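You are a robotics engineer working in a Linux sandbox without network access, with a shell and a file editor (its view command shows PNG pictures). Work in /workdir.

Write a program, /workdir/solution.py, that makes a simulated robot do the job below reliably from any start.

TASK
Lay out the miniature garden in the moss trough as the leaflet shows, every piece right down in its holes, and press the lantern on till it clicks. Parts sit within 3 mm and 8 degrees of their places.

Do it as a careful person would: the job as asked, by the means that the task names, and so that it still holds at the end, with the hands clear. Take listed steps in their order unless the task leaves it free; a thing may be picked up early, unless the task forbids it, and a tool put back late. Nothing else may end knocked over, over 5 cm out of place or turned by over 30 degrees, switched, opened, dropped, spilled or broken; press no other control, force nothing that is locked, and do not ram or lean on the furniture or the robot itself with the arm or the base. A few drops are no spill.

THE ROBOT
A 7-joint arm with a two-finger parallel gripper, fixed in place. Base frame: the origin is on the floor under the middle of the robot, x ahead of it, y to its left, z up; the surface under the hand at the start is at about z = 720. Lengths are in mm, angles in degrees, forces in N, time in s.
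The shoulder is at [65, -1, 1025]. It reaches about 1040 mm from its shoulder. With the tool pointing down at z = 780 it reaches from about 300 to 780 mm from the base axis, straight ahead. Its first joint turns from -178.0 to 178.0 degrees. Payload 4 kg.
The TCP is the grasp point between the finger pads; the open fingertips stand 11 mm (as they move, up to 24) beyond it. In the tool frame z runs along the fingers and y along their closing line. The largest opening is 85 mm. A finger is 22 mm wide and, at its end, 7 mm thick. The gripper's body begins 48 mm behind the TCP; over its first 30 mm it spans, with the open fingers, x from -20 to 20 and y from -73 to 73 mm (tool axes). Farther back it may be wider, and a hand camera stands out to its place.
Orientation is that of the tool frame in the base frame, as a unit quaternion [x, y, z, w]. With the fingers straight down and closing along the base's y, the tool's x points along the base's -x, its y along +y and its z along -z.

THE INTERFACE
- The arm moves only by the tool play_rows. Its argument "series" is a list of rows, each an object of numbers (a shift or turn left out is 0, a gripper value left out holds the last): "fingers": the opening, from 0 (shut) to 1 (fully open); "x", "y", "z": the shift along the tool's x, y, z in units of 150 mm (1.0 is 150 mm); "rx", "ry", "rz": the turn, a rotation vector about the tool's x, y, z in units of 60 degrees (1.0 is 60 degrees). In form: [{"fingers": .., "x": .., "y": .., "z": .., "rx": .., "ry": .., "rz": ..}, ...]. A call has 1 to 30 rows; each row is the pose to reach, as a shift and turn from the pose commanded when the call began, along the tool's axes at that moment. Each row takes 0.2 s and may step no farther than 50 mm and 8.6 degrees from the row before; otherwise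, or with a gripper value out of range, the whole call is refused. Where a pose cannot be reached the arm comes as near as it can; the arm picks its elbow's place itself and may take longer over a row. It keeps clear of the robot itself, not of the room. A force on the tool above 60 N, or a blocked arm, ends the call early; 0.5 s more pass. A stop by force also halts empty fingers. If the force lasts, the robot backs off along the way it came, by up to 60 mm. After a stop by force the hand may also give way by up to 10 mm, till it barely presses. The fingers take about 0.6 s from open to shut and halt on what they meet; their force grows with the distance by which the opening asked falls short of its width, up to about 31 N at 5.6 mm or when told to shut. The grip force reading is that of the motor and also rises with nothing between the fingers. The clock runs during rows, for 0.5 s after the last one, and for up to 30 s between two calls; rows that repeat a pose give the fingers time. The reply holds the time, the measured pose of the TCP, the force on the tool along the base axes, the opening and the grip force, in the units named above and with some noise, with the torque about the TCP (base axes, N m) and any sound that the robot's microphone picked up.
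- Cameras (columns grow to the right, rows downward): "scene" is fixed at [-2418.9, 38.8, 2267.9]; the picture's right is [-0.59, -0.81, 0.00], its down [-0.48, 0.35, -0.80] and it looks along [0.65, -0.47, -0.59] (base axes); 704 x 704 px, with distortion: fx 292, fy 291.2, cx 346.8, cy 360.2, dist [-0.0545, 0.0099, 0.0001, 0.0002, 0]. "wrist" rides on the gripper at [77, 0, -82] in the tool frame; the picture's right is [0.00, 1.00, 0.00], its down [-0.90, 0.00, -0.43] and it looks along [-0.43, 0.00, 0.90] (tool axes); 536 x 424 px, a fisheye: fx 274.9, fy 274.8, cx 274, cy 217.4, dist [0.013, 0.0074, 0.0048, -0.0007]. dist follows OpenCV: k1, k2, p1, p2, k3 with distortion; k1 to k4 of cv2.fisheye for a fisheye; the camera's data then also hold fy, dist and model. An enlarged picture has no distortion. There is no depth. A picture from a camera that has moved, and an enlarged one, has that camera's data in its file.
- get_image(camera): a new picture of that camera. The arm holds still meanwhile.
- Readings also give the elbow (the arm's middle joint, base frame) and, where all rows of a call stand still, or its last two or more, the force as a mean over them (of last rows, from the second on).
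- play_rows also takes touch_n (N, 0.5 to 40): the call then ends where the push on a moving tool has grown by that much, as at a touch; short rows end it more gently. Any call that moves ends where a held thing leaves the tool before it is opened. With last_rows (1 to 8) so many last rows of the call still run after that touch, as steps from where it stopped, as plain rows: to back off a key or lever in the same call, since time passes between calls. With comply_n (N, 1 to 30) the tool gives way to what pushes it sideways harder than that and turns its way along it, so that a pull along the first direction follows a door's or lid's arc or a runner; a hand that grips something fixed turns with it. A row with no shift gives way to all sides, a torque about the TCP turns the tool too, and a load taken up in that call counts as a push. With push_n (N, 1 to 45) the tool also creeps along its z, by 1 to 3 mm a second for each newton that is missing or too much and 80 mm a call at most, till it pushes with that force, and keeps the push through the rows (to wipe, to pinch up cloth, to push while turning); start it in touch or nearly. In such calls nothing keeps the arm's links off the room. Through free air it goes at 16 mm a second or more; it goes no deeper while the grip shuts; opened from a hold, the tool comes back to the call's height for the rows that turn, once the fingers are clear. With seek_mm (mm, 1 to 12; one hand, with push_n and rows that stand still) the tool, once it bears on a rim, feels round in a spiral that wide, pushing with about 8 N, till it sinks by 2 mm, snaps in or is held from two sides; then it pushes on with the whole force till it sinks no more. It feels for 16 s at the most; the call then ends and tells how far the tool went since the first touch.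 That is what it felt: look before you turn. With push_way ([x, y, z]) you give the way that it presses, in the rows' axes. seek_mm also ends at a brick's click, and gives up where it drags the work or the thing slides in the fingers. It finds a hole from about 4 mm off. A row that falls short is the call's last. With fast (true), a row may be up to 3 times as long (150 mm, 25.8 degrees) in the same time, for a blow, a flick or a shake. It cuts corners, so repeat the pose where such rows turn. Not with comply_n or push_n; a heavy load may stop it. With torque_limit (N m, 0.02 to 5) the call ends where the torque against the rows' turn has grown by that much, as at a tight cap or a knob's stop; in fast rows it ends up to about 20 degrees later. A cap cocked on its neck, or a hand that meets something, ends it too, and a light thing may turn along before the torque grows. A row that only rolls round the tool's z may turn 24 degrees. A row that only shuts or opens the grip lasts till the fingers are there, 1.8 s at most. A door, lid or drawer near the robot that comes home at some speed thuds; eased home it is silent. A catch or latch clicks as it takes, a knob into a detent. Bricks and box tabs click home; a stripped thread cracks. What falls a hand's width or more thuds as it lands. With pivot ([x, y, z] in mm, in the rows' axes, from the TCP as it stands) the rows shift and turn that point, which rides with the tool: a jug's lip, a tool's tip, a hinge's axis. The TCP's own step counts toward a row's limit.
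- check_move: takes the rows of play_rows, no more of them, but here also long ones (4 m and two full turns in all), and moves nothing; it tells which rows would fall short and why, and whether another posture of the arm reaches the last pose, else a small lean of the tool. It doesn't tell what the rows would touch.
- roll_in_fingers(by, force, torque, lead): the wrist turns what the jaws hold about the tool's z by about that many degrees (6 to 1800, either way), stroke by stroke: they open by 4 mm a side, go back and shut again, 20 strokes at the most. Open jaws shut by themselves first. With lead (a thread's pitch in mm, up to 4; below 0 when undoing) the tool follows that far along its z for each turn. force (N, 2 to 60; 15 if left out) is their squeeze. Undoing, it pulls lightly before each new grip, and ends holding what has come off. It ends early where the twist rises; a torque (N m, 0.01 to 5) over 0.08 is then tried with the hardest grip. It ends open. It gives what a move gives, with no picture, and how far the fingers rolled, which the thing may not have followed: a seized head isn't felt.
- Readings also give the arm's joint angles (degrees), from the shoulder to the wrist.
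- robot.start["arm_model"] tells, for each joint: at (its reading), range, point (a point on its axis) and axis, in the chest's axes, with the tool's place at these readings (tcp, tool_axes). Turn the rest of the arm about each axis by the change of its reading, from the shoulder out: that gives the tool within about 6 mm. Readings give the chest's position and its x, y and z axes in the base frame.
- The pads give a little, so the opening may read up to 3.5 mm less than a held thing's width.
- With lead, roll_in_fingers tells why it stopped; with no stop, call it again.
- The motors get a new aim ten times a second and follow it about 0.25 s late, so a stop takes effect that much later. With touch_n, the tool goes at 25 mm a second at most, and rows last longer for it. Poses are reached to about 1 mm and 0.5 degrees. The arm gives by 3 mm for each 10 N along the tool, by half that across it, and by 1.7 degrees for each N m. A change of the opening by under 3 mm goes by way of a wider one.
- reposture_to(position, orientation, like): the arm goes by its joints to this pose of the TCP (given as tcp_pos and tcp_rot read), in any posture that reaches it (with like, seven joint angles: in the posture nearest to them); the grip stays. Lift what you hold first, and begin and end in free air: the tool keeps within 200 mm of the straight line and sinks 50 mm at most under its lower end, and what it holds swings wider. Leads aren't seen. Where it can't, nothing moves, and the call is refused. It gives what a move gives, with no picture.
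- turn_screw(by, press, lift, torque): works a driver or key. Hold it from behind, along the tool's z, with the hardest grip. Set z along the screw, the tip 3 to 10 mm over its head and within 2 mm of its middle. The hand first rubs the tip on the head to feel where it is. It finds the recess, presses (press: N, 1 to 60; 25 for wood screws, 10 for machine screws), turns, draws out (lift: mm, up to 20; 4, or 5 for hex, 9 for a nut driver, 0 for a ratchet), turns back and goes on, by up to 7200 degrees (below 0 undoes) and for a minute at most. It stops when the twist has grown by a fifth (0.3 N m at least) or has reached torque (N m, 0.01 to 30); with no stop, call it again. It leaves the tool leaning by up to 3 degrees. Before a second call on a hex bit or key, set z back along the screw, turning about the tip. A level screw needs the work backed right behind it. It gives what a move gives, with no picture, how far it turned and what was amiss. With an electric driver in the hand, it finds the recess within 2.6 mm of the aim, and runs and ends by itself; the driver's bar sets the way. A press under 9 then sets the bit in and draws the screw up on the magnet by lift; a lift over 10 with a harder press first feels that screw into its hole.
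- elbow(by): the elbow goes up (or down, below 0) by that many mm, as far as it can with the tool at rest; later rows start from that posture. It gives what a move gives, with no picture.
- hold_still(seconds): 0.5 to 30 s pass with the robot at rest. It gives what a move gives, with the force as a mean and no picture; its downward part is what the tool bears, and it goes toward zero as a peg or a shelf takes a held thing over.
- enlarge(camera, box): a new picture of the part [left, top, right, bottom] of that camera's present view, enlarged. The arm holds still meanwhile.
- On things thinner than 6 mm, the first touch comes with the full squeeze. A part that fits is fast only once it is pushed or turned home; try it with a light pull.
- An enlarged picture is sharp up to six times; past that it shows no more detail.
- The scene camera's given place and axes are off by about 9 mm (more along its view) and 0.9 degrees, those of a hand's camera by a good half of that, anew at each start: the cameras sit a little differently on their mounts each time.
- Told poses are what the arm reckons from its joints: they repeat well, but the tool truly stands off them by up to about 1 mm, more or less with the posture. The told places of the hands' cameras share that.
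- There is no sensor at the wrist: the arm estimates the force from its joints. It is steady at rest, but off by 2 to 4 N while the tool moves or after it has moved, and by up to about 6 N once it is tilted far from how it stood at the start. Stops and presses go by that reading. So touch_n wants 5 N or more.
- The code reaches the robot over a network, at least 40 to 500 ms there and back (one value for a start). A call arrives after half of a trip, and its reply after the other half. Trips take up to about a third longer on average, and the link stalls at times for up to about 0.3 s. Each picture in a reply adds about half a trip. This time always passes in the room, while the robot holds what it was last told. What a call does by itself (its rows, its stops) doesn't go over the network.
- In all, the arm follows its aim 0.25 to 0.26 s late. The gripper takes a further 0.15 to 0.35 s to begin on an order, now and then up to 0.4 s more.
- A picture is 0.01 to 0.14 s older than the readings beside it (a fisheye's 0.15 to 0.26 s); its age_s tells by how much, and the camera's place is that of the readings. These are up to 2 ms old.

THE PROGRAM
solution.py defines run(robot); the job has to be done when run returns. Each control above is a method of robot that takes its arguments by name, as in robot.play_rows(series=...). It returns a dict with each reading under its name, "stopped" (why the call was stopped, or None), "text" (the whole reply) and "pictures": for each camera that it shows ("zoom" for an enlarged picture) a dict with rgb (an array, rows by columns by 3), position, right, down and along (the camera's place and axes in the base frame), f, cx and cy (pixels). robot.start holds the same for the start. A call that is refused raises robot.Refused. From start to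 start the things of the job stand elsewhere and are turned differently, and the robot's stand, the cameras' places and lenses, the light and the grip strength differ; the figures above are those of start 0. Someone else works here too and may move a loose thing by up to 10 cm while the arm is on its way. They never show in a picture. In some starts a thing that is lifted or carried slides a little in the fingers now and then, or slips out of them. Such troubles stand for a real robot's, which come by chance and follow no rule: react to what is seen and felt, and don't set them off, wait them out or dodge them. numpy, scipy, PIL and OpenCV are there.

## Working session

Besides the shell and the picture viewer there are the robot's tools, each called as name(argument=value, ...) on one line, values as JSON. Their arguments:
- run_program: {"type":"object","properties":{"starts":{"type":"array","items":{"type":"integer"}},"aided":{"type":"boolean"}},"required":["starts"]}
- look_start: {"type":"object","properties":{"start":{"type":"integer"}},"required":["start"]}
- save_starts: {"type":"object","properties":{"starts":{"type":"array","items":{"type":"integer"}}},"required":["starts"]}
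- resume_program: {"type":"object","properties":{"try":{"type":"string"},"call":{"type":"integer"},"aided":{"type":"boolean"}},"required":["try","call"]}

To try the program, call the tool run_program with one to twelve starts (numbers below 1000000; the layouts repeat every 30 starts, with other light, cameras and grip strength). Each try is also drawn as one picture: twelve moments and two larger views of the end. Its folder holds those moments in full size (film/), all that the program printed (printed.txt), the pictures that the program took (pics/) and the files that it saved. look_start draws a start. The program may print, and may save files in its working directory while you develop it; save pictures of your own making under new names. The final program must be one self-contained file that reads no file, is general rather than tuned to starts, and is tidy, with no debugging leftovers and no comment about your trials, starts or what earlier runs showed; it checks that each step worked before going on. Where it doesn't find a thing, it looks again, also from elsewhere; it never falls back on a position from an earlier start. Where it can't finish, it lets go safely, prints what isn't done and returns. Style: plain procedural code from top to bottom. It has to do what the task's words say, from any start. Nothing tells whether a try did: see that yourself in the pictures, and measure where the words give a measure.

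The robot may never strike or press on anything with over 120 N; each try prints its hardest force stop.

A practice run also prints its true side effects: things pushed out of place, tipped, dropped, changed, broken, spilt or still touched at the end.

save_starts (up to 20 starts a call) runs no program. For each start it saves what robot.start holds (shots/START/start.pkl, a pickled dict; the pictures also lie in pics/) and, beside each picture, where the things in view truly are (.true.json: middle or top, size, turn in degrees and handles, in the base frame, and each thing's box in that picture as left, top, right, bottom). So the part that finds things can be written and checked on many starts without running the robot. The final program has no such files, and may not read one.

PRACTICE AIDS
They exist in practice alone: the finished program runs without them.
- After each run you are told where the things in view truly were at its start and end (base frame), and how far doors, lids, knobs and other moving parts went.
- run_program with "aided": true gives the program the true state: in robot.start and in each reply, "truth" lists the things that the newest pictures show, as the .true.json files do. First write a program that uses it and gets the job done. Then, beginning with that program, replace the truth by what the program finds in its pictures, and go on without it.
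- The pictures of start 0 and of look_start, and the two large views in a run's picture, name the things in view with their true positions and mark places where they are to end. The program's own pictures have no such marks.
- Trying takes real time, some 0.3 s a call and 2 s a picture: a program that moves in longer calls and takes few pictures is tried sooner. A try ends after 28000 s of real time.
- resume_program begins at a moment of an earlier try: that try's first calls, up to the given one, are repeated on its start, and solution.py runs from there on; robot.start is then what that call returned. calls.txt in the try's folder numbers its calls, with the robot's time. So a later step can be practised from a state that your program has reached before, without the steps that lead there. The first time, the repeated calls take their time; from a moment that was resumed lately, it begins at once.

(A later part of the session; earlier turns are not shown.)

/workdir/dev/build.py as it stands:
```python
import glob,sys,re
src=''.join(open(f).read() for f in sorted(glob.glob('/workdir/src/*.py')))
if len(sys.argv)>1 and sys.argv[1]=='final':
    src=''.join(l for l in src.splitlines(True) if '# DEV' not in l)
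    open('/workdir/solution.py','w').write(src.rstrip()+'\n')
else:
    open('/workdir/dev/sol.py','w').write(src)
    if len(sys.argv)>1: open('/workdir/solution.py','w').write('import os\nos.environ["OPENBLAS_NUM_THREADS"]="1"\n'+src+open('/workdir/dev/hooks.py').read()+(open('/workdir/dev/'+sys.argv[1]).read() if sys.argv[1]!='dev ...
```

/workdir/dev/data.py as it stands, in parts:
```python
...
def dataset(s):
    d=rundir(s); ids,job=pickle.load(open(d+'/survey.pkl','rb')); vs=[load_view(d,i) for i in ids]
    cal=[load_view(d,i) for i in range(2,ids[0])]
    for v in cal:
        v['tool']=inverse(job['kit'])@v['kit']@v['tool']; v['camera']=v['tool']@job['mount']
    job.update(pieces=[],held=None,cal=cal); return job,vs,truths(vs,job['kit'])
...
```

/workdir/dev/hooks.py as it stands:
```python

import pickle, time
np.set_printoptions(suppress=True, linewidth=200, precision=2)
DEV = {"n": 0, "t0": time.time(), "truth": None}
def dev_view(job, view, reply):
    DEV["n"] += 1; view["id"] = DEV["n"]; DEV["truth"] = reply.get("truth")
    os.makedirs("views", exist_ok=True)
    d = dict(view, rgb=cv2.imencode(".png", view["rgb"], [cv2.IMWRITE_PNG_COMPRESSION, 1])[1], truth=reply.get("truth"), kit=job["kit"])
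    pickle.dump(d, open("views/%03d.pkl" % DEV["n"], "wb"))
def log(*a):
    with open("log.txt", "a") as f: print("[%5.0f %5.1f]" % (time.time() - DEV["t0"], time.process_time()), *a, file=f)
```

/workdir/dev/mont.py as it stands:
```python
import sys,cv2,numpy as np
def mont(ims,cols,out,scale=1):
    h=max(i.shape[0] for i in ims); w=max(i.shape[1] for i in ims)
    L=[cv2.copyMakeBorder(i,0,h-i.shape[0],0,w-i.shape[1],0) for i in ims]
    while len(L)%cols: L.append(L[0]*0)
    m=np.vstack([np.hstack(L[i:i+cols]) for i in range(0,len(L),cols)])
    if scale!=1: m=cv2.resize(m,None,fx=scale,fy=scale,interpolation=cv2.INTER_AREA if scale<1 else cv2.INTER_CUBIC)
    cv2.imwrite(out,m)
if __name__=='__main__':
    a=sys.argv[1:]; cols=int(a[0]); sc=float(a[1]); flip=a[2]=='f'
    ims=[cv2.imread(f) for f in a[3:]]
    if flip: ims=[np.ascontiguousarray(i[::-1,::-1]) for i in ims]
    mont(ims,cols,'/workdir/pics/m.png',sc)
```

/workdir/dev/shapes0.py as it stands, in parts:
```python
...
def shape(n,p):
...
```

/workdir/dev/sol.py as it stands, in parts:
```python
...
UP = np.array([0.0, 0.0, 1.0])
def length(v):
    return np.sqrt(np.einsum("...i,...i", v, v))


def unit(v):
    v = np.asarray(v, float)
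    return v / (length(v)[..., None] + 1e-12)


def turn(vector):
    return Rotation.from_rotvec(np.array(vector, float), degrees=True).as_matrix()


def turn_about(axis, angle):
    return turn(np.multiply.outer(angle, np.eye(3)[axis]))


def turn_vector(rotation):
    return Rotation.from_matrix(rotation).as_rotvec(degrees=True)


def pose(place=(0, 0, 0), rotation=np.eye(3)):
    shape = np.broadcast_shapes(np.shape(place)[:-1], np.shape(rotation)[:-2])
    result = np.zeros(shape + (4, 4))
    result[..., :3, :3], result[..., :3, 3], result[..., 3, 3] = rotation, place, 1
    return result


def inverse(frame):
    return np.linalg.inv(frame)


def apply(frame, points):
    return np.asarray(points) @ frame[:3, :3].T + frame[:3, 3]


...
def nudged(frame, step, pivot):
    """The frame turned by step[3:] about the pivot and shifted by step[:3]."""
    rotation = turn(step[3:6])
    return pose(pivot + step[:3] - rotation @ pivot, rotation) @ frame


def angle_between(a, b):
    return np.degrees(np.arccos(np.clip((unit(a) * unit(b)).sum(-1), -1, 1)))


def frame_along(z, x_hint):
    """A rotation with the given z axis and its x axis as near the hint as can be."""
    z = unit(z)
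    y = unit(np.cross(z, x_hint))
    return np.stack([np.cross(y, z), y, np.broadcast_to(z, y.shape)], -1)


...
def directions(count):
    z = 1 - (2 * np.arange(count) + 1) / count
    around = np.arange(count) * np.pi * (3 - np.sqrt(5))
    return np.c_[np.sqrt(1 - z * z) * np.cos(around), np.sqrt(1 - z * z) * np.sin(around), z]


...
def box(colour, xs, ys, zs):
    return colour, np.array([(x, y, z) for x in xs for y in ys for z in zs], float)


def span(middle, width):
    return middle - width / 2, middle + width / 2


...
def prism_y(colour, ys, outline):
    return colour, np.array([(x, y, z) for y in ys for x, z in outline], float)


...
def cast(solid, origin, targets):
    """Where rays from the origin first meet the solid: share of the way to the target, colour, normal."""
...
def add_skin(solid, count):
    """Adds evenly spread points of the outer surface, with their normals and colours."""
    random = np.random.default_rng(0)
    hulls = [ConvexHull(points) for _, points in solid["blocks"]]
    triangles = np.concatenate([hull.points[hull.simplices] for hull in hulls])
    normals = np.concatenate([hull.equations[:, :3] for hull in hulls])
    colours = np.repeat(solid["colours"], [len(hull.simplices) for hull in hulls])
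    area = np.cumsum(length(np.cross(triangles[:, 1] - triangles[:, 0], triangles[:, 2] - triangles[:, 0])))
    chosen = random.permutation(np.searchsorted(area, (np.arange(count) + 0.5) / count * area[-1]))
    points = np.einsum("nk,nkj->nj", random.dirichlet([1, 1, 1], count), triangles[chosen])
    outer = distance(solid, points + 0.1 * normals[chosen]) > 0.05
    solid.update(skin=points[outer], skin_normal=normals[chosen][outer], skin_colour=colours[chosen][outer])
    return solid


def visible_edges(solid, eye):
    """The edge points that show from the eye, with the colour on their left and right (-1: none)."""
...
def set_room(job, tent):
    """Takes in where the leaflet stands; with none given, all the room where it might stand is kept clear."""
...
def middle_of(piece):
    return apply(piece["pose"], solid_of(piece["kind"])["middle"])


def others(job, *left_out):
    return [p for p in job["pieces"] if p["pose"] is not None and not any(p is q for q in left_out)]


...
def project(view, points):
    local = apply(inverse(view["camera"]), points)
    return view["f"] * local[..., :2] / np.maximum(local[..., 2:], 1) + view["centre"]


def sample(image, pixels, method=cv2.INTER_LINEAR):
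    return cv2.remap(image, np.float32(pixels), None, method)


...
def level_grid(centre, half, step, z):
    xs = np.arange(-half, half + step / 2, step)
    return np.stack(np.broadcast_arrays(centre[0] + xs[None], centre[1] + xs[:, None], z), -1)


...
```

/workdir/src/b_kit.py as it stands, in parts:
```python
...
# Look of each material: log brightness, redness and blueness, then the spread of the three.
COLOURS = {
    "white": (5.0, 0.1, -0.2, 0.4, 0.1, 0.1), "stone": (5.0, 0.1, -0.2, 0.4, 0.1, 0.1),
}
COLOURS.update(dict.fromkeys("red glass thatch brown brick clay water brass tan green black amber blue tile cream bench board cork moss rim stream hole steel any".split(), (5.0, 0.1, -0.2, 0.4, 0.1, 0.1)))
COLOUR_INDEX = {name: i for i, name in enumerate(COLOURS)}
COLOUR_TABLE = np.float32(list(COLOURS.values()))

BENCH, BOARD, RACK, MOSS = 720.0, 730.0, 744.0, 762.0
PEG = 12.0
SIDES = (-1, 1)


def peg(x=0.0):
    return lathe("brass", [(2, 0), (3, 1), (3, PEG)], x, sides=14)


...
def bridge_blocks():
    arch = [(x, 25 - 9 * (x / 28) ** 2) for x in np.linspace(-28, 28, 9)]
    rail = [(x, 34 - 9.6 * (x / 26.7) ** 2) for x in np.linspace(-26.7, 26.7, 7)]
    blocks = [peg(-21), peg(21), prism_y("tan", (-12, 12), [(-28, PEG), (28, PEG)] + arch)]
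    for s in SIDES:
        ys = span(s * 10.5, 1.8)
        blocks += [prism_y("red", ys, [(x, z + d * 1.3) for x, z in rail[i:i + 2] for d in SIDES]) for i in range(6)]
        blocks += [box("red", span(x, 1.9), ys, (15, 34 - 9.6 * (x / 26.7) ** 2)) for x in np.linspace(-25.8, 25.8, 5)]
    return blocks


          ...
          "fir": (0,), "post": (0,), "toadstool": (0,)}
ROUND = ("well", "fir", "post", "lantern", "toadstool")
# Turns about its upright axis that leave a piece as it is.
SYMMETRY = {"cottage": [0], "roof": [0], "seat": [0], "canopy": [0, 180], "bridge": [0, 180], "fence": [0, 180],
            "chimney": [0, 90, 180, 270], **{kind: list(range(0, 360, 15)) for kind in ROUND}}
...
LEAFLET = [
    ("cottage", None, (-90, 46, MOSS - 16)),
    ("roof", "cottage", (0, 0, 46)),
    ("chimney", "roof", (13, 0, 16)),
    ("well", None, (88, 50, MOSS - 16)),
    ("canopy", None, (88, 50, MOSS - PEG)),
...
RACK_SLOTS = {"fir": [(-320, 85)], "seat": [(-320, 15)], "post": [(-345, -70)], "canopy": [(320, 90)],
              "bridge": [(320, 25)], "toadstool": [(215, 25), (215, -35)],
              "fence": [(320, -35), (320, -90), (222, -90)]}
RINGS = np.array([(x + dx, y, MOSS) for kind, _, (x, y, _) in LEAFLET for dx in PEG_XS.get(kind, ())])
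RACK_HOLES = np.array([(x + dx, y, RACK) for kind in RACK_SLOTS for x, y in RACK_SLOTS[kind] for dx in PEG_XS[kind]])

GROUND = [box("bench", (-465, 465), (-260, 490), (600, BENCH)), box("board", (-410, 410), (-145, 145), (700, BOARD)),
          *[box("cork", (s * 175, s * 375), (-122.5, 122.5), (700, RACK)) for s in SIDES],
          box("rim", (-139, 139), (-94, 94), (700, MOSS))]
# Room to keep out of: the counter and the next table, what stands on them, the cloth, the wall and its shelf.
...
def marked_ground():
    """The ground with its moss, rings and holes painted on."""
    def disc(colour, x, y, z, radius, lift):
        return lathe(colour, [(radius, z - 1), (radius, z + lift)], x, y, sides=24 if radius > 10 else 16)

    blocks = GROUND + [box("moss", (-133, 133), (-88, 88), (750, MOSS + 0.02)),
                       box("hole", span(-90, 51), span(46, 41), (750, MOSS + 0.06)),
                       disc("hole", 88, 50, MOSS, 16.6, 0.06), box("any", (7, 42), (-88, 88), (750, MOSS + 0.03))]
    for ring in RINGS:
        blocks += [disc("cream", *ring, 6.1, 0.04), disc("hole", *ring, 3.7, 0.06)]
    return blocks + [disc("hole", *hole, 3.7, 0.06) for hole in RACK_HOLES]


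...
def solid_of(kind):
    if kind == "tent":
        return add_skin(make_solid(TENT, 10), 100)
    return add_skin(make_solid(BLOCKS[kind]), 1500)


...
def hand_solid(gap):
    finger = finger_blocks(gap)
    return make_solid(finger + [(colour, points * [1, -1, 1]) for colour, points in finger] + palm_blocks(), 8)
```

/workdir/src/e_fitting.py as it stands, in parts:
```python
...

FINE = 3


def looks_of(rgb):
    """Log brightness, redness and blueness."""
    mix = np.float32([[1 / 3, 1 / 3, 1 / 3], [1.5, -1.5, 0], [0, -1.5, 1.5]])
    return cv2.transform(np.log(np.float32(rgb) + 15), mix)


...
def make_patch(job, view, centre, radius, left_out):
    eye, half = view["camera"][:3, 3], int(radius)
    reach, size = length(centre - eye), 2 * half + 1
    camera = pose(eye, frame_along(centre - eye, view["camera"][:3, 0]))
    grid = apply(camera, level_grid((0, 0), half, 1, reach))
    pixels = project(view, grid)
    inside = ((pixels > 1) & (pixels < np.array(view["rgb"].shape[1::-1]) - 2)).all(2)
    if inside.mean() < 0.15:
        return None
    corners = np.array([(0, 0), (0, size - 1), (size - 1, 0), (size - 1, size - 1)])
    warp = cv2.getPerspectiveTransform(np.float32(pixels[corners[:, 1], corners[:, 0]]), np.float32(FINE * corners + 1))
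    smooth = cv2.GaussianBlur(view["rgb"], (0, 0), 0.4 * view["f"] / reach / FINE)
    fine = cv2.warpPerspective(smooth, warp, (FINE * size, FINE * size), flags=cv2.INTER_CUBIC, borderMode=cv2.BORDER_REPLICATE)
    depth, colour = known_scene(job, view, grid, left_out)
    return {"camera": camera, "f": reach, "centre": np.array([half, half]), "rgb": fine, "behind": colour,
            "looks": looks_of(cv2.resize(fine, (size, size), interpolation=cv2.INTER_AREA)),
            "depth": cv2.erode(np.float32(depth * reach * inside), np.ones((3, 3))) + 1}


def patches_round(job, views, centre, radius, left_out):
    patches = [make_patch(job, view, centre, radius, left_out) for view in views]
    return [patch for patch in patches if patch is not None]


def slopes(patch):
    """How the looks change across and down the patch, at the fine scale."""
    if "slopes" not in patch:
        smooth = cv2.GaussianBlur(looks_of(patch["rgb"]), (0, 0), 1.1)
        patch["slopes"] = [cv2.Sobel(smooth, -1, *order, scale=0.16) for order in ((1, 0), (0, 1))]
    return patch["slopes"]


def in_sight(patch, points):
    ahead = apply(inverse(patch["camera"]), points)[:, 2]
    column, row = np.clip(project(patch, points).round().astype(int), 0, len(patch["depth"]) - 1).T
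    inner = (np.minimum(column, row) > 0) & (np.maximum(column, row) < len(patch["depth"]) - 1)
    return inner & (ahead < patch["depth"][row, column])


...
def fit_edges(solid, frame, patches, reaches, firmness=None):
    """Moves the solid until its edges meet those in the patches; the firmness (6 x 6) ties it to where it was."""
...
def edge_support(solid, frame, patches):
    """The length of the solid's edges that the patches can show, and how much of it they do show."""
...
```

View /workdir/pics/m.png

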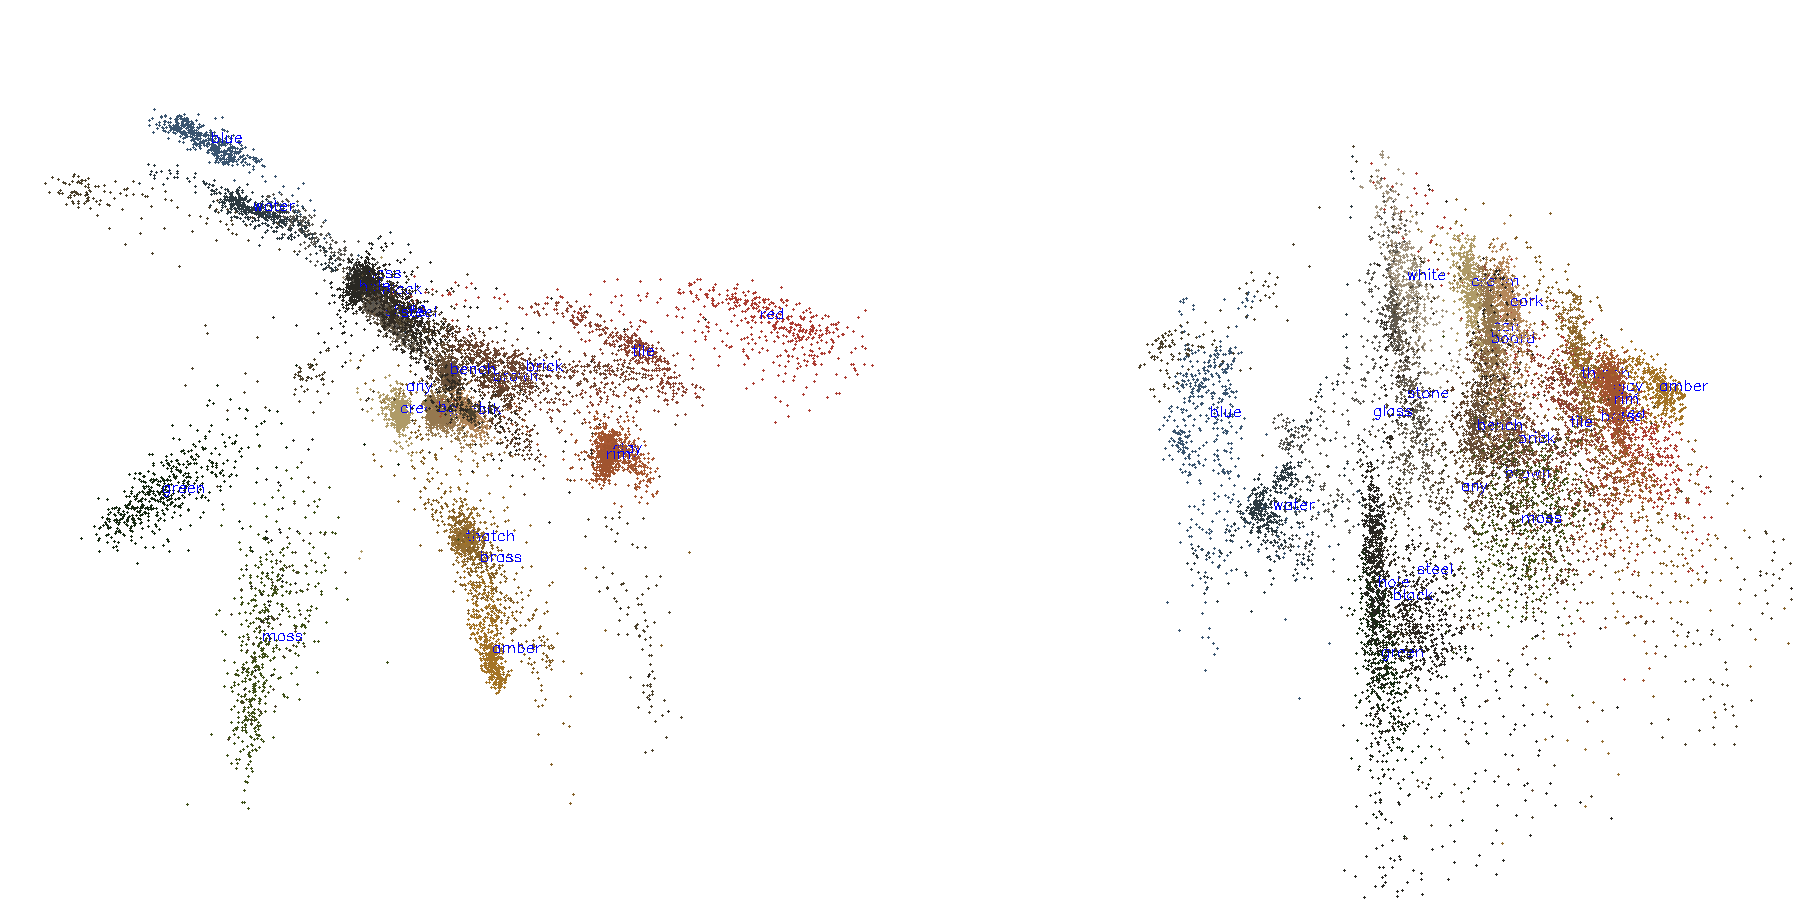

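```bash
cd /workdir && python3 - <<'E'
s=open('src/b_kit.py').read()
a=s.index('COLOURS = {'); b=s.index('COLOUR_INDEX =')
s=s[:a]+'''COLOURS = {
    "white": (5.05, 0.12, -0.21, 0.25, 0.06, 0.06), "stone": (4.65, 0.12, -0.22, 0.30, 0.06, 0.06),
    "red": (4.58, 1.37, -0.23, 0.25, 0.24, 0.10), "glass": (4.50, -0.02, -0.03, 0.35, 0.15, 0.14),
    "thatch": (4.70, 0.39, -0.97, 0.22, 0.05, 0.07), "brown": (4.35, 0.50, -0.45, 0.27, 0.10, 0.13),
    "brick": (4.49, 0.62, -0.40, 0.22, 0.16, 0.06), "clay": (4.65, 0.86, -0.68, 0.22, 0.05, 0.06),
    "water": (4.25, -0.33, 0.13, 0.18, 0.11, 0.07), "brass": (4.57, 0.43, -1.04, 0.40, 0.13, 0.22),
    "tan": (4.89, 0.30, -0.55, 0.22, 0.04, 0.04), "green": (3.73, -0.63, -0.81, 0.24, 0.14, 0.12),
    "black": (3.90, 0.10, -0.14, 0.28, 0.10, 0.11), "amber": (4.68, 0.47, -1.34, 0.18, 0.06, 0.13),
    "blue": (4.58, -0.46, 0.36, 0.28, 0.11, 0.08), "tile": (4.55, 0.94, -0.35, 0.24, 0.14, 0.11),
    "cream": (5.05, 0.17, -0.54, 0.18, 0.05, 0.06), "bench": (4.52, 0.33, -0.41, 0.19, 0.03, 0.04),
    "board": (4.83, 0.29, -0.54, 0.22, 0.035, 0.04), "cork": (4.94, 0.39, -0.55, 0.20, 0.04, 0.045),
    "moss": (4.21, -0.30, -1.30, 0.24, 0.09, 0.25), "hole": (3.90, 0.05, -0.14, 0.45, 0.10, 0.20),
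    "steel": (4.00, 0.12, -0.16, 0.45, 0.11, 0.14), "any": (4.40, 0.25, -0.45, 0.60, 0.50, 0.45),
}
'''+s[b:]
s=s.replace('box("rim"','box("clay"')
s=s.replace('''ROUND = (''','''KEY_COLOURS = {"cottage": ["white"], "roof": ["thatch"], "fir": ["green"], "seat": ["blue"], "canopy": ["tile"],
               "fence": ["white"], "well": ["stone", "water"], "toadstool": ["red"], "chimney": ["brick", "clay"],
               "lantern": ["black", "amber"], "post": ["black"], "bridge": ["red", "tan", "brass"]}
ROUND = (''')
s=s.replace('''              "fence": [(320, -35), (320, -90), (222, -90)]}
''','''              "fence": [(320, -35), (320, -90), (222, -90)]}
RACK_POCKETS = {"cottage": (-215, 85, BOARD), "roof": (-215, 0, RACK - 8), "chimney": (-215, -85, BOARD),
                "well": (215, 90, BOARD)}
''')
open('src/b_kit.py','w').write(s)
s=open('src/e_fitting.py').read()
s=s.replace('''    return {"camera": camera, "f": reach, "centre": np.array([half, half]), "rgb": fine, "behind": colour,
            "looks": looks_of(cv2.resize(fine, (size, size), interpolation=cv2.INTER_AREA)),
''','''    looks = looks_of(cv2.resize(fine, (size, size), interpolation=cv2.INTER_AREA))
    ground = inside & np.isin(colour, [COLOUR_INDEX[name] for name in ("bench", "board", "cork", "moss")])
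    light = np.median(looks[ground] - COLOUR_TABLE[colour[ground], :3], axis=0) if ground.any() else np.zeros(3)
    return {"camera": camera, "f": reach, "centre": np.array([half, half]), "rgb": fine, "behind": colour,
            "light": light, "looks": looks - np.float32([np.clip(light[0], -0.4, 0.3), *job["tint"]]), "evidence": {},
''')
s=s.replace('''def in_sight(''','''def likelihood(looks, colour):
    mean, spread_of = COLOUR_TABLE[colour, :3], COLOUR_TABLE[colour, 3:]
    return (1 + length((looks - mean) / spread_of) ** 2 / 4) ** -3.5 / spread_of.prod()


def evidence(patch, colour):
    """From -1 to 1 for each pixel: whether it looks more like that colour than like what is known to be there."""
    if "usual" not in patch:
        shares = {c: cv2.GaussianBlur(np.float32(patch["behind"] == c), (0, 0), 1.2) for c in np.unique(patch["behind"])}
        patch["usual"] = sum(share * likelihood(patch["looks"], c) for c, share in shares.items())
        patch["unknown"] = shares.get(COLOUR_INDEX["any"], 0)
    if colour not in patch["evidence"]:
        like = likelihood(patch["looks"], colour)
        patch["evidence"][colour] = np.tanh(np.log((like + 1) / (patch["usual"] + patch["unknown"] * like + 1)) / 3)
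    return patch["evidence"][colour]


def in_sight(''')
s+='''def judge(solid, frame, patches):
    """How well the patches agree with the solid in that pose: a total, and the shares of colour and edges."""
    back, area, colour = inverse(frame), 1.0, 0.0
    for patch in patches:
        grid = apply(back @ patch["camera"], level_grid((0, 0), patch["centre"][0], 1, patch["f"]).reshape(-1, 3))
        depth, paint, _ = cast(solid, apply(back, patch["camera"][:3, 3]), grid)
        seen = (paint >= 0) & (depth * patch["f"] < patch["depth"].ravel())
        area += seen.sum()
        colour += sum(evidence(patch, c).ravel()[seen & (paint == c)].sum() for c in np.unique(paint[seen]))
    edges, shown = edge_support(solid, frame, patches)
    return {"pose": frame, "total": colour + EDGE_WORTH * (shown - 0.25 * edges), "area": area,
            "colour": colour / area, "edges": shown / (edges + 1)}


'''
s=s.replace('FINE = 3\n','FINE = 3\nEDGE_WORTH = 6.0\n')
open('src/e_fitting.py','w').write(s)
E
cat > src/f_search.py <<'E'
# ---------------------------------------------------------------- finding the pieces

SIGHTS = directions(110)


def even_picks(weights, count):
    total = np.cumsum(weights)
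    picks = np.searchsorted(total, (np.arange(count) + 0.5) / count * total[-1])
    return picks, total[-1] / count / weights[picks]


@lru_cache(None)
def sketches(kind):
    """For each direction of sight, a few points of the piece's faces and edges that show, and what they stand for."""
    solid, table = solid_of(kind), []
    step = solid["radius"] / 16
    for sight in SIGHTS:
        eye = solid["middle"] + 260 * sight
        grid = apply(pose(solid["middle"], frame_along(sight, (0.5, 0.7, 0.4))),
                     level_grid((0, 0), solid["radius"], step, 0).reshape(-1, 3))
        depth, colour, _ = cast(solid, eye, grid)
        hit = np.argsort(colour, kind="stable")[(colour < 0).sum():]
        picks, areas = even_picks(np.bincount(colour[hit])[colour[hit]] ** -0.5, 44)
        hit = hit[picks]
        index, _ = visible_edges(solid, eye)
        lengths = 1.5 * solid["weight"][index] * length(np.cross(solid["tangent"][index], sight))
        index = index[even_picks(lengths, 52)[0]]
        table.append((np.r_[eye + (grid[hit] - eye) * depth[hit, None], solid["edge"][index]].T,
                      solid["tangent"][index].T, colour[hit],
                      np.r_[areas * step ** 2, np.full(len(index), EDGE_WORTH * lengths.sum() / len(index))]))
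    return [np.float32(column) for column in zip(*table)]


def edge_maps(patch):
    """For eight directions, how near each pixel is to a clear edge that runs that way."""
    gx, gy = slopes(patch)
    xx, xy, yy = [cv2.resize(np.einsum("ijk,ijk->ij", a, b), patch["depth"].shape, interpolation=cv2.INTER_AREA)
                  for a, b in ((gx, gx), (gx, gy), (gy, gy))]
    maps = []
    for c, s, _ in np.float32(turn_about(2, np.arange(8) * 22.5)[:, :, 0]):
        along = abs(c * c * xx + 2 * c * s * xy + s * s * yy)
        rise = np.maximum(np.sqrt(abs(xx + yy - along)) - 1.5 * np.sqrt(along), 0)
        near = rise / (rise + 0.04)
        for _ in range(3):
            near = np.maximum(near, 0.72 * cv2.dilate(near, None))
        maps.append(near - 0.25)
    return maps


def rough_scores(kind, frames, patches, stacks):
    """A quick stand-in for judging the piece in each of many poses."""
    points, tangents, colours, weights = sketches(kind)
    total = 0
    for patch, stack in zip(patches, stacks):
        local = np.float32(inverse(patch["camera"]) @ frames)
        rotation, size = local[:, :3, :3], len(patch["depth"])
        eyes = -(local[:, None, :3, 3] @ rotation)[:, 0] - solid_of(kind)["middle"]
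        sight = (eyes @ SIGHTS.T).argmax(1)
        seen = rotation @ points[sight] + local[:, :3, 3:]
        pixels = np.clip(seen[:, :2] * (np.float32(patch["f"]) / seen[:, 2:]) + size / 2, 0, size - 1).astype(np.int32)
        pixels = pixels[:, 1] * size + pixels[:, 0]
        along = rotation @ tangents[sight]
        heading = (np.arctan2(along[:, 1], along[:, 0]) * (8 / np.pi) + 8.5).astype(np.int32) & 7
        layer = np.concatenate([colours[sight].astype(np.int32) + 8, heading], 1)
        shown = seen[:, 2] < patch["depth"].take(pixels)
        total = total + (stack.take(layer * size * size + pixels) * weights[sight] * shown).sum(1)
    return total


def pose_gap(kind, a, b):
    """Distance and angle between two poses of a piece, its symmetry set aside."""
    middle = solid_of(kind)["middle"]
    turns = turn_vector(a[:3, :3].T @ b[:3, :3] @ turn_about(2, SYMMETRY[kind]))
    angle = angle_between(a[:3, 2], b[:3, 2]) if kind in ROUND else length(turns).min()
    return length(apply(a, middle) - apply(b, middle)), angle


def likely_poses(kind, spot, patches):
    """Tries the piece near the spot in all attitudes and improves on the best by random steps."""
    solid, random = solid_of(kind), np.random.default_rng(0)
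    stacks = [np.array(edge_maps(patch) + [evidence(patch, c) if c in solid["colours"] else patch["depth"] * 0
                                           for c in range(solid["colours"].max() + 1)]) for patch in patches]
    keys = np.isin(solid["skin_colour"], [COLOUR_INDEX[name] for name in KEY_COLOURS[kind]])
    pivot = solid["skin"][keys].mean(0)
    rotations = Rotation.random(400 if kind in ROUND else 900, random).as_matrix()
    rotations[:24] = turn_about(2, np.arange(24) * 15.0)
    frames = pose(spot - rotations @ pivot, rotations)
    for keep, rounds, trials, shift, swing in ((900, 3, 6, 6, 5), (250, 6, 7, 3, 9), (70, 9, 10, 1.6, 6), (30, 8, 12, 0.7, 2.5)):
        frames = frames[:keep]
        for _ in range(rounds):
            tried = np.repeat(frames, trials, 0)
            steps = random.normal(size=(len(tried), 6)) * random.uniform(0.2, 1.3, (len(tried), 2)).repeat(3, 1)
            steps[::trials] = 0
            rotations = turn(steps[:, 3:] * swing) @ tried[:, :3, :3]
            tried = pose(tried[:, :3, 3] + steps[:, :3] * shift + (tried[:, :3, :3] - rotations) @ pivot, rotations)
            scores = rough_scores(kind, tried, patches, stacks).reshape(-1, trials)
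            frames = tried[np.arange(len(scores)) * trials + scores.argmax(1)][np.argsort(-scores.max(1))]
    distinct = []
    for frame in frames:
        if len(distinct) < 4 and all(np.greater(pose_gap(kind, frame, other), (6, 20)).any() for other in distinct):
            distinct.append(frame)
    return distinct


def look_alikes(kind, frame):
    """The pose turned by quarters and halves about the piece's own axes."""
    middle = solid_of(kind)["middle"]
    spins = [] if kind in ROUND else [(0, 0, angle) for angle in (90, 180, 270) if angle not in SYMMETRY[kind]]
    return [frame @ nudged(np.eye(4), np.r_[0, 0, 0, swing], middle) for swing in spins + [(180, 0, 0)]]


def best_fit(kind, frames, patches):
    solid = solid_of(kind)
    return max((judge(solid, fit_edges(solid, frame, patches, (3.5, 2.2, 1.3)), patches) for frame in frames),
               key=lambda fit: fit["total"])


def convincing(kind, fit):
    return fit["area"] > 80 and fit["edges"] > 0.22 and fit["colour"] + fit["edges"] > (0.55 if kind == "bridge" else 0.8)


def views_of(views, spot, count):
    """The views that show the spot best."""
    ratings = []
    for view in views:
        scale = view["f"] / length(view["camera"][:3, 3] - spot)
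        pixel = project(view, spot)
        margin = min(pixel.min(), (view["rgb"].shape[1::-1] - pixel).min()) / scale
        tool = inverse(view["tool"])
        hidden = cast(hand_solid(round(view["gap"])), apply(tool, view["camera"][:3, 3]), apply(tool, spot[None]))[0][0] < 1
        ratings.append(scale * min(margin + 10, 45) * (not hidden))
    return [views[i] for i in np.argsort(ratings)[::-1][:count] if ratings[i] > 0]


def search_at(job, piece, views, spot, guesses=()):
    """The best pose of the piece near the spot, or None if no view shows that."""
    kind = piece["kind"]
    patches = patches_round(job, views_of(views, spot, 3), spot, 1.3 * solid_of(kind)["radius"] + 16, piece)
    if not patches:
        return None
    fit = best_fit(kind, likely_poses(kind, spot, patches) + list(guesses), patches)
    return best_fit(kind, [fit["pose"]] + look_alikes(kind, fit["pose"]), patches) if fit["colour"] > 0.1 else fit


def wide_patches(job, views):
    """One patch for all that each view shows of the bench."""
    patches = []
    for view in views:
        eye = view["camera"][:3, 3]
        ray = view["camera"][:3, :3] @ unit(np.r_[np.array(view["rgb"].shape[1::-1]) / 2 - view["centre"], view["f"]])
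        reach = (eye[2] - BOARD) / max(-ray[2], 0.4)
        patches += patches_round(job, [view], eye + ray * reach, min(reach * len(view["rgb"]) / 2 / view["f"], 190), None)
    return patches


def likely_spots(kind, patches, taken):
    """Spots above the ground where the patches show much of the piece's colours, best first."""
    size = solid_of(kind)["radius"]
    grid = np.stack(np.meshgrid(np.arange(-460, 461, 6.0), np.arange(-255, 331, 6.0), np.arange(728, 812, 9.0)), -1).reshape(-1, 3)
    votes, voters = np.zeros(len(grid)), np.zeros(len(grid))
    for patch in patches:
        colours = np.max([evidence(patch, COLOUR_INDEX[name]) for name in KEY_COLOURS[kind]], axis=0)
        colours = np.clip(colours - 0.2, 0, 1) * (patch["depth"] > 2)
        for piece in taken:
            outline = cv2.convexHull(np.int32(project(patch, apply(piece["pose"], solid_of(piece["kind"])["corners"]))))
            cv2.fillConvexPoly(cv2.polylines(colours, [outline], True, 0, 4), outline, 0)
        if "grid" not in patch:
            shown = np.flatnonzero(in_sight(patch, grid))
            patch["grid"] = shown, tuple(project(patch, grid[shown]).round().astype(int).T[::-1])
        shown, pixels = patch["grid"]
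        votes[shown] += np.sqrt(cv2.GaussianBlur(colours, (0, 0), size / 4)[pixels])
        voters[shown] += 1
    votes, spots = votes / (voters + 0.7), []
    while len(spots) < 4 and votes.max() > 0.08:
        spots.append(grid[votes.argmax()])
        votes[length(grid - spots[-1]) < size + 20] = 0
    return spots


def rack_poses(kind):
    places = [(x, y, RACK - PEG) for x, y in RACK_SLOTS.get(kind, ())] + [RACK_POCKETS[kind]] * (kind in RACK_POCKETS) if kind in RACK_POCKETS else [(x, y, RACK - PEG) for x, y in RACK_SLOTS.get(kind, ())]
    return [pose(place) for place in places]


def is_free(job, piece, spot, room):
    return all(length(middle_of(other) - spot) > room for other in others(job, piece))


def find_pieces(job, views):
    """Looks in the views for every piece whose place is not known: first in the racks, then everywhere."""
    order = list(KEY_COLOURS)
    missing = sorted((p for p in job["pieces"] if p["pose"] is None), key=lambda p: order.index(p["kind"]))
    for piece in missing:
        kind = piece["kind"]
        for home in rack_poses(kind):
            spot = apply(home, solid_of(kind)["middle"])
            if piece["pose"] is None and is_free(job, piece, spot, 10):
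                fit = best_fit(kind, [home], patches_round(job, views_of(views, spot, 3), spot, solid_of(kind)["radius"] + 10, piece))
                log("  home", kind, fit["colour"], fit["edges"], np.round(pose_gap(kind, fit["pose"], home), 1))  # DEV
                if convincing(kind, fit) and np.less(pose_gap(kind, fit["pose"], home), (3.5, 7)).all():
                    piece["pose"] = fit["pose"]
    patches = wide_patches(job, views)
    for piece in missing:
        kind, fits = piece["kind"], []
        for spot in likely_spots(kind, patches, others(job)) if piece["pose"] is None else ():
            fit = search_at(job, piece, views, spot)
            log("  spot", kind, spot, fit and (round(fit["total"]), round(fit["area"]), round(float(fit["colour"]), 2), round(float(fit["edges"]), 2)))  # DEV
            if fit is not None and convincing(kind, fit):
                fits.append(fit)
                if fit["edges"] > 0.45 and fit["colour"] > 0.55:
                    break
        if fits:
            piece["pose"] = max(fits, key=lambda fit: fit["colour"] + 2 * fit["edges"])["pose"]


def find_leaflet(patches):
    """The pose of the standing leaflet, from the line where its white front meets the bench; None if unclear."""
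    grid = level_grid((100, 200), 400, 2, BENCH)
    white = seen = 0
    for patch in patches:
        lighter = likelihood(patch["looks"], COLOUR_INDEX["white"]) > likelihood(patch["looks"], COLOUR_INDEX["bench"])
        shown = in_sight(patch, grid.reshape(-1, 3) + 3 * UP).reshape(grid.shape[:2])
        white, seen = white + sample(np.float32(lighter), project(patch, grid)) * shown, seen + shown
    white, best = np.float32(white / (seen + 1e-3)), (0.6, None)
    for heading in range(-20, 21):
        frame = pose((100, 200, BENCH), turn_about(2, heading))
        turned = apply(frame, level_grid((0, 0), 400, 2, 0)[170:260])
        strip = cv2.blur(sample(white, (turned - grid[0, 0])[..., :2] / 2), (209, 3), borderType=cv2.BORDER_CONSTANT)
        step = strip[4:] - strip[:-4]
        if step.max() > best[0]:
            best = step.max(), pose(turned[2:-2].reshape(-1, 3)[step.argmax()], frame[:3, :3]) @ pose((0, 96.5, 0))
    return best[1]


def read_room(job, views):
    """Takes the colour of the light and the place of the leaflet from views of the whole bench."""
    job["tint"] = np.median([patch["light"] for patch in wide_patches(job, views[::2])], axis=0)[1:]
    tent = find_leaflet(wide_patches(job, views[len(views) // 2:]))
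    log("tent", None if tent is None else (tent[:3, 3], turn_vector(tent[:3, :3])[2]), job["tint"])  # DEV
    set_room(job, tent)


E
python3 - <<'E'
s=open('/workdir/src/f_search.py').read()
a=s.index('def rack_poses'); b=s.index('def is_free')
s=s[:a]+'''def rack_poses(kind):
    if kind in RACK_POCKETS:
        return [pose(RACK_POCKETS[kind])]
    return [pose((x, y, RACK - PEG)) for x, y in RACK_SLOTS.get(kind, ())]


'''+s[b:]
open('/workdir/src/f_search.py','w').write(s)
E
python3 dev/build.py; cat > dev/det.py <<'E'
from data import *
verbose='v' in sys.argv
for s in [int(a) for a in sys.argv[1:] if a.isdigit()]:
    L=[]; sol.log=lambda *a:L.append(' '.join(map(str,a)))
    job,vs,TT=dataset(s); job['tint']=(0,0); set_room(job,None); t0=time.process_time()
    read_room(job,vs); t1=time.process_time()
    job['pieces']=[dict(kind=k,pose=None) for k,_,_ in LEAFLET]; find_pieces(job,vs)
    G=pickle.load(open(f'/workdir/dev/gt/{s}.pkl','rb')); bad=[]
    for p in job['pieces']:
        if p['pose'] is None: bad.append((p['kind'],'none')); continue
        e=min(pose_gap(p['kind'],p['pose'],g['pose'])+(g['tilt'],g['c'].round().tolist()) for g in G if g['kind']==p['kind'])
        if e[0]>3 or e[1]>7: bad.append((p['kind'],round(float(e[0]),1),round(e[1]),e[2:]))
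    print(s,'%.1f %.1f'%(t1-t0,time.process_time()-t1),L[0][5:60],[(t['c'][:2].round(),round(t['yaw'])) for t in TT if t['kind']=='tent'],bad,flush=True)
    open(f'/tmp/det{s}.txt','w').write('\n'.join(L)); pickle.dump(job['pieces'],open(f'/tmp/det{s}.pkl','wb'))
    for l in L[1:]:
        if verbose or any(b[0] in l and 'spot' in l for b in bad): print(l)
E
cd dev; python3 -m cProfile -s cumtime det.py 6 v | head -75 | cut -c1-170
```

```text
6 2.0 12.1 (array([141.05, 304.48, 720.  ]), np.float64(4.99999999 [(array([138., 302.]), 5)] [('bridge', 623.3, 176, (0, [393.0, -60.0, 748.0])), ('toadstool', 2.0, 11, 
  home cottage -0.8521220561220277 0.3124211904872567 [7.  8.9]
  home roof -0.8927827580976808 0.11671920832086952 [0.5 2.8]
  home fir -0.9607674523913964 0.08488821396825966 [0.8 2.1]
  home seat -0.8976112902592449 0.14409995284754826 [2.6 4.6]
  home canopy -0.940255758683986 0.118607334956088 [0.9 2.3]
  home fence 0.8489512008138185 0.35208107878382183 [0.9 0.6]
  home fence 0.8288085089298639 0.3640027220089742 [1.  0.8]
  home fence 0.8384446571467992 0.36651672115252787 [1.2 0.4]
  home well -0.7324400855589926 0.2973160879608129 [2.8 9.6]
  home toadstool -0.9300957714337759 0.10311826279613821 [1.9 4.8]
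  home toadstool -0.8956455247226731 0.16310300460164623 [2.4 7. ]
  home toadstool -0.9300957714337759 0.10311826279613821 [1.9 4.8]
  home toadstool -0.8956455247226731 0.16310300460164623 [2.4 7. ]
  home chimney 0.7506741475981926 0.5268440402964367 [1.4 2.3]
  home post -0.8810246509054432 0.14313288555689804 [2.8 4.8]
  home bridge -0.7059384878076315 0.10609758056757433 [1.  2.3]
  spot cottage [-166. -183.  773.] (10594, 8215, 0.83, 0.52)
  spot roof [-274.  189.  746.] (9478, 8179, 0.91, 0.52)
  spot fir [-358.  243.  737.] (3012, 2670, 0.64, 0.53)
  spot seat [-340. -159.  728.] (3226, 2070, 0.75, 0.61)
  spot canopy [ 308. -153.  764.] (6638, 6010, 0.72, 0.51)
  spot well [416.  57. 746.] (2711, 2375, 0.8, 0.6)
  spot toadstool [  92. -135.  764.] (1367, 1472, 0.65, 0.51)
  spot toadstool [ 200. -201.  728.] (2217, 1722, 0.67, 0.55)
  spot lantern [-208.  -39.  764.] (1468, 1080, 0.5, 0.67)
  spot lantern [-190.  -57.  809.] (650, 729, 0.04, 0.46)
  spot lantern [-424. -129.  728.] (343, 534, 0.28, 0.39)
  spot lantern [-274.  309.  773.] (224, 319, 0.22, 0.42)
  spot post [-424. -129.  728.] (591, 517, 0.54, 0.62)
  spot post [-400. -135.  791.] (427, 245, 0.44, 0.65)
  spot post [-346. -141.  809.] (-12, 223, -0.3, 0.32)
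  spot post [ 74.  57. 764.] (170, 251, -0.58, 0.59)
  spot bridge [-214.   81.  746.] (1378, 4112, 0.29, 0.29)
  spot bridge [-274.  309.  773.] (-18, 211, 0.0, 0.23)
  spot bridge [-184.   87.  791.] (539, 2740, 0.14, 0.28)
  spot bridge [218.  93. 746.] (210, 950, 0.04, 0.3)
         4188510 function calls (4166338 primitive calls) in 14.912 seconds

   Ordered by: cumulative time

   ncalls  tottime  percall  cumtime  percall filename:lineno(function)
    529/1    0.004    0.000   14.913   14.913 {built-in method builtins.exec}
        1    0.002    0.002   14.913   14.913 det.py:1(<module>)
        1    0.001    0.001   12.191   12.191 sol.py:1233(find_pieces)
       20    0.001    0.000    7.606    0.380 sol.py:1178(search_at)
     4923    3.204    0.001    4.400    0.001 sol.py:151(cast)
       76    0.001    0.000    4.362    0.057 sol.py:932(patches_round)
      134    0.186    0.001    4.362    0.033 sol.py:910(make_patch)
       20    0.151    0.008    4.229    0.211 sol.py:1121(likely_poses)
      520    1.180    0.002    3.651    0.007 sol.py:1093(rough_scores)
        3    0.001    0.000    3.636    1.212 sol.py:1188(wide_patches)
5743/1466    0.002    0.000    3.296    0.002 {built-in method builtins.max}
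       51    0.000    0.000    3.295    0.065 sol.py:1155(best_fit)
      182    0.001    0.000    3.294    0.018 sol.py:1157(<genexpr>)
     2420    0.230    0.000    2.299    0.001 sol.py:192(visible_edges)
      131    0.115    0.001    2.203    0.017 sol.py:990(fit_edges)
      134    0.037    0.000    2.122    0.016 sol.py:893(known_scene)
        1    0.002    0.002    1.959    1.959 sol.py:1279(read_room)
       10    0.062    0.006    1.917    0.192 sol.py:1055(sketches)
       11    0.116    0.011    1.804    0.164 sol.py:1199(likely_spots)
     1320    0.014    0.000    1.511    0.001 sol.py:984(edges_in)
      134    1.416    0.011    1.416    0.011 {warpPerspective}
       72    0.002    0.000    1.174    0.016 __init__.py:1(<module>)
     1136    0.065    0.000    1.168    0.001 sol.py:950(evidence)
      131    0.016    0.000    1.090    0.008 sol.py:1030(judge)
      946    0.724    0.001    1.081    0.001 sol.py:945(likelihood)
     1316    0.422    0.000    0.953    0.001 sol.py:969(match_edges)
    30854    0.137    0.000    0.842    0.000 sol.py:23(length)
    33430    0.013    0.000    0.803    0.000 einsumfunc.py:1057(einsum)
    33430    0.790    0.000    0.790    0.000 {built-in method numpy._core._multiarray_umath.c_einsum}
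      131    0.010    0.000    0.638    0.005 sol.py:1017(edge_support)
   135439    0.523    0.000    0.523    0.000 {method 'reduce' of 'numpy.ufunc' objects}
    19728    0.482    0.000    0.485    0.000 sol.py:55(apply)
  444/398    0.005    0.000    0.474    0.001 {built-in method builtins.sum}
```

```bash
cd /workdir && python3 - <<'E'
s=open('src/b_kit.py').read()
s=s.replace('''"any": (4.40, 0.25, -0.45, 0.60, 0.50, 0.45),
''','''"rail": (4.60, 1.00, -0.36, 0.25, 0.28, 0.10),
    "any": (4.40, 0.25, -0.45, 0.60, 0.50, 0.45),
''').replace('prism_y("red", ys','prism_y("rail", ys').replace('box("red", span(x, 1.9)','box("rail", span(x, 1.9)').replace('"bridge": ["red", "tan", "brass"]','"bridge": ["rail", "brass"]')
s=s.replace('''    for ring in RINGS:
        blocks +=''','''    for kind, (width, depth) in (("cottage", (51, 41)), ("roof", (31, 21)), ("chimney", (11, 11))):
        x, y, _ = RACK_POCKETS[kind]
        blocks.append(box("board", span(x, width), span(y, depth), (RACK - 1, RACK + 0.06)))
    blocks.append(disc("board", *RACK_POCKETS["well"][:2], RACK, 16.6, 0.06))
    for ring in RINGS:
        blocks +=''')
open('src/b_kit.py','w').write(s)
E
python3 dev/build.py; cd dev; (python3 det.py 0 1 2 3 4 5 6 > /tmp/a & python3 det.py 7 8 9 10 11 12 >/tmp/b; wait); cat /tmp/a /tmp/b | sed 's/np.float64//g; s/array//g'
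```

```text
0 2.0 10.6 (([150.44, 317.04, 720.  ]), (9.99999999 [(([149., 316.]), 10)] [('cottage', 0.8, 180, (13, [-430.0, -53.0, 753.0])), ('toadstool', 2.3, 12, (0, [162.0, -185.0, 742.0]))]
  spot cottage [-430.  -51.  737.] (9574, 9472, 0.66, 0.53)
  spot toadstool [ -16. -183.  764.] (1693, 1427, 0.72, 0.65)
  spot toadstool [ 164. -183.  764.] (1110, 877, 0.71, 0.73)
1 1.9 7.9 (([195.71, 323.08, 720.  ]), (7.00000000 [(([194., 320.]), 7)] []
2 1.9 7.9 (([144. , 300.5, 720. ]), (0.0)) [-0.02  [(([143., 298.]), 0)] []
3 1.9 7.8 (([ 81.03, 287.22, 720.  ]), (-2.0)) [-0 [(([ 82., 285.]), -3)] [('bridge', 1.4, 9, (95, [150.0, -165.0, 739.0])), ('post', 38.0, 1, (0, [-405.0, 97.0, 761.0])), ('toadstool', 1.0, 9, (0, [242.0, -130.0, 753.0]))]
  spot toadstool [ 242. -129.  764.] (1445, 1395, 0.68, 0.57)
  spot toadstool [  92. -129.  764.] (1499, 1458, 0.68, 0.57)
  spot post [-406.   99.  746.] (618, 862, 0.37, 0.44)
  spot post [-382.   99.  791.] (518, 643, 0.35, 0.43)
  spot post [ 218. -243.  782.] (88, 931, -0.06, 0.33)
  spot post [-454.  105.  728.] (442, 489, 0.52, 0.42)
  spot bridge [ 140. -153.  728.] (5301, 4177, 0.58, 0.5)
4 1.8 7.0 (([182.72, 295.45, 720.  ]), (2.0)) [ 0. [(([177., 293.]), 2)] [('post', 3.8, 1, (0, [-407.0, -35.0, 760.0])), ('toadstool', 2.1, 10, (0, [-28.0, -140.0, 752.0])), ('toadstool', 7.7, 38, (0, [368.0, 130.0, 752.0]))]
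  spot toadstool [ -28. -141.  764.] (1468, 1414, 0.7, 0.56)
  spot toadstool [374. 135. 737.] (905, 968, 0.69, 0.5)
  spot post [-406.  -33.  746.] (941, 878, 0.49, 0.61)
  spot post [-394.  -51.  791.] (466, 304, 0.54, 0.63)
  spot post [-358.  -15.  800.] (104, 269, 0.09, 0.34)
  spot post [-34. 255. 728.] (99, 474, -0.02, 0.4)
5 1.8 6.3 (([187.46, 282.99, 720.  ]), (-0.9999999 [(([184., 282.]), -1)] [('toadstool', 1.7, 10, (0, [56.0, -128.0, 751.0])), ('seat', 39.9, 42, (17, [-407.0, -139.0, 738.0]))]
  spot seat [-394. -141.  782.] (1030, 647, 0.64, 0.59)
  spot toadstool [  56. -129.  764.] (1530, 1430, 0.69, 0.57)
  spot toadstool [ -94. -135.  764.] (1654, 1509, 0.65, 0.63)
6 1.7 8.2 (([141.05, 304.48, 720.  ]), (4.99999999 [(([138., 302.]), 5)] []
7 2.1 10.0 (([178.06, 308.04, 720.  ]), (9.0)) [ 0. [(([175., 307.]), 9)] []
8 2.0 8.2 (([ 66. , 306.5, 720. ]), (0.0)) [ 0.02  [(([ 68., 304.]), 0)] [('cottage', 7.2, 177, (16, [-439.0, -62.0, 752.0]))]
  spot cottage [-430.  -63.  746.] (3196, 3280, 0.64, 0.57)
9 2.0 7.1 (([ 96.01, 314.87, 720.  ]), (-3.0000000 [(([ 97., 313.]), -2)] []
10 1.9 6.5 (([153.8 , 323.17, 720.  ]), (14.0)) [ 0 [(([152., 321.]), 14)] []
11 1.9 8.3 (([123.55, 305.41, 720.  ]), (-3.0000000 [(([124., 304.]), -3)] [('toadstool', 3.2, 17, (0, [54.0, -185.0, 743.0]))]
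  spot toadstool [ 272. -159.  755.] (1784, 1523, 0.71, 0.64)
  spot toadstool [  56. -183.  755.] (1557, 1391, 0.73, 0.6)
12 1.7 7.6 (([ 71.94, 318.03, 720.  ]), (0.99999999 [(([ 73., 318.]), 1)] [('canopy', 1.9, 17, (101, [408.0, 103.0, 749.0])), ('toadstool', 3.6, 20, (0, [264.0, -133.0, 752.0])), ('seat', 1.1, 28, (81, [-421.0, -115.0, 734.0]))]
  spot seat [-406. -117.  791.] (1275, 710, 0.83, 0.68)
  spot canopy [410.  69. 746.] (5467, 4690, 0.7, 0.54)
  spot toadstool [ 266. -129.  755.] (1598, 1499, 0.7, 0.6)
  spot toadstool [320. 159. 764.] (1462, 1384, 0.71, 0.56)
```

```bash
cd /workdir && head -30 runs/011_start4/calls.txt | cut -c1-200; python3 - <<'E'
import pickle
d=pickle.load(open('/workdir/shots/0/start.pkl','rb')); print({k:v for k,v in d.items() if k not in('pictures','arm_model','text')})
E
ls runs/007_start4; grep -i -m5 "touch\|stopp" runs/007_start4/printed.txt | cut -c1-400
```

```text
1 8.4 s reposture_to
2 10.2 s play_rows
3 10.3 s get_image
4 10.4 s enlarge
5 10.9 s check_move
6 14.2 s play_rows
7 14.3 s enlarge
8 14.6 s check_move
9 18.2 s play_rows
10 18.3 s enlarge
11 18.7 s check_move
12 21.1 s play_rows
13 21.2 s enlarge
14 21.6 s check_move
15 24.4 s play_rows
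16 24.5 s enlarge
17 24.9 s check_move
18 28.1 s play_rows
19 28.2 s enlarge
20 28.8 s check_move
21 32.8 s play_rows
22 32.9 s enlarge
23 33.4 s check_move
24 37.9 s play_rows
25 42.3 s play_rows
26 42.4 s enlarge
27 42.6 s check_move
28 46.4 s play_rows
29 46.5 s enlarge
30 46.7 s check_move
{'stopped': None, 't': 0.0, 'tcp_pos': [145.8, 436.0, 1074.2], 'tcp_rot': [0.0, 1.0, 0.0, 0.0], 'force': [0.0, 0.0, 0.0], 'ft_torque': [0.0, 0.0, 0.0], 'finger_gap': 85.2, 'gripper_force': 0.1, 'joint angles': [81.0, 18.3, 3.3, 79.1, -1.1, 82.6, 102.3], 'elbow': [85.8, 130.0, 1424.1], 'chest position': [0.1, 0.1, 1024.7], 'chest axes': [[1.0, 0.0002, 0.0], [-0.0002, 1.0, 0.0], [0.0, 0.0, 1.0]]}
calls.txt
film
film.png
out.pkl
pics
printed.txt
solution.py
```

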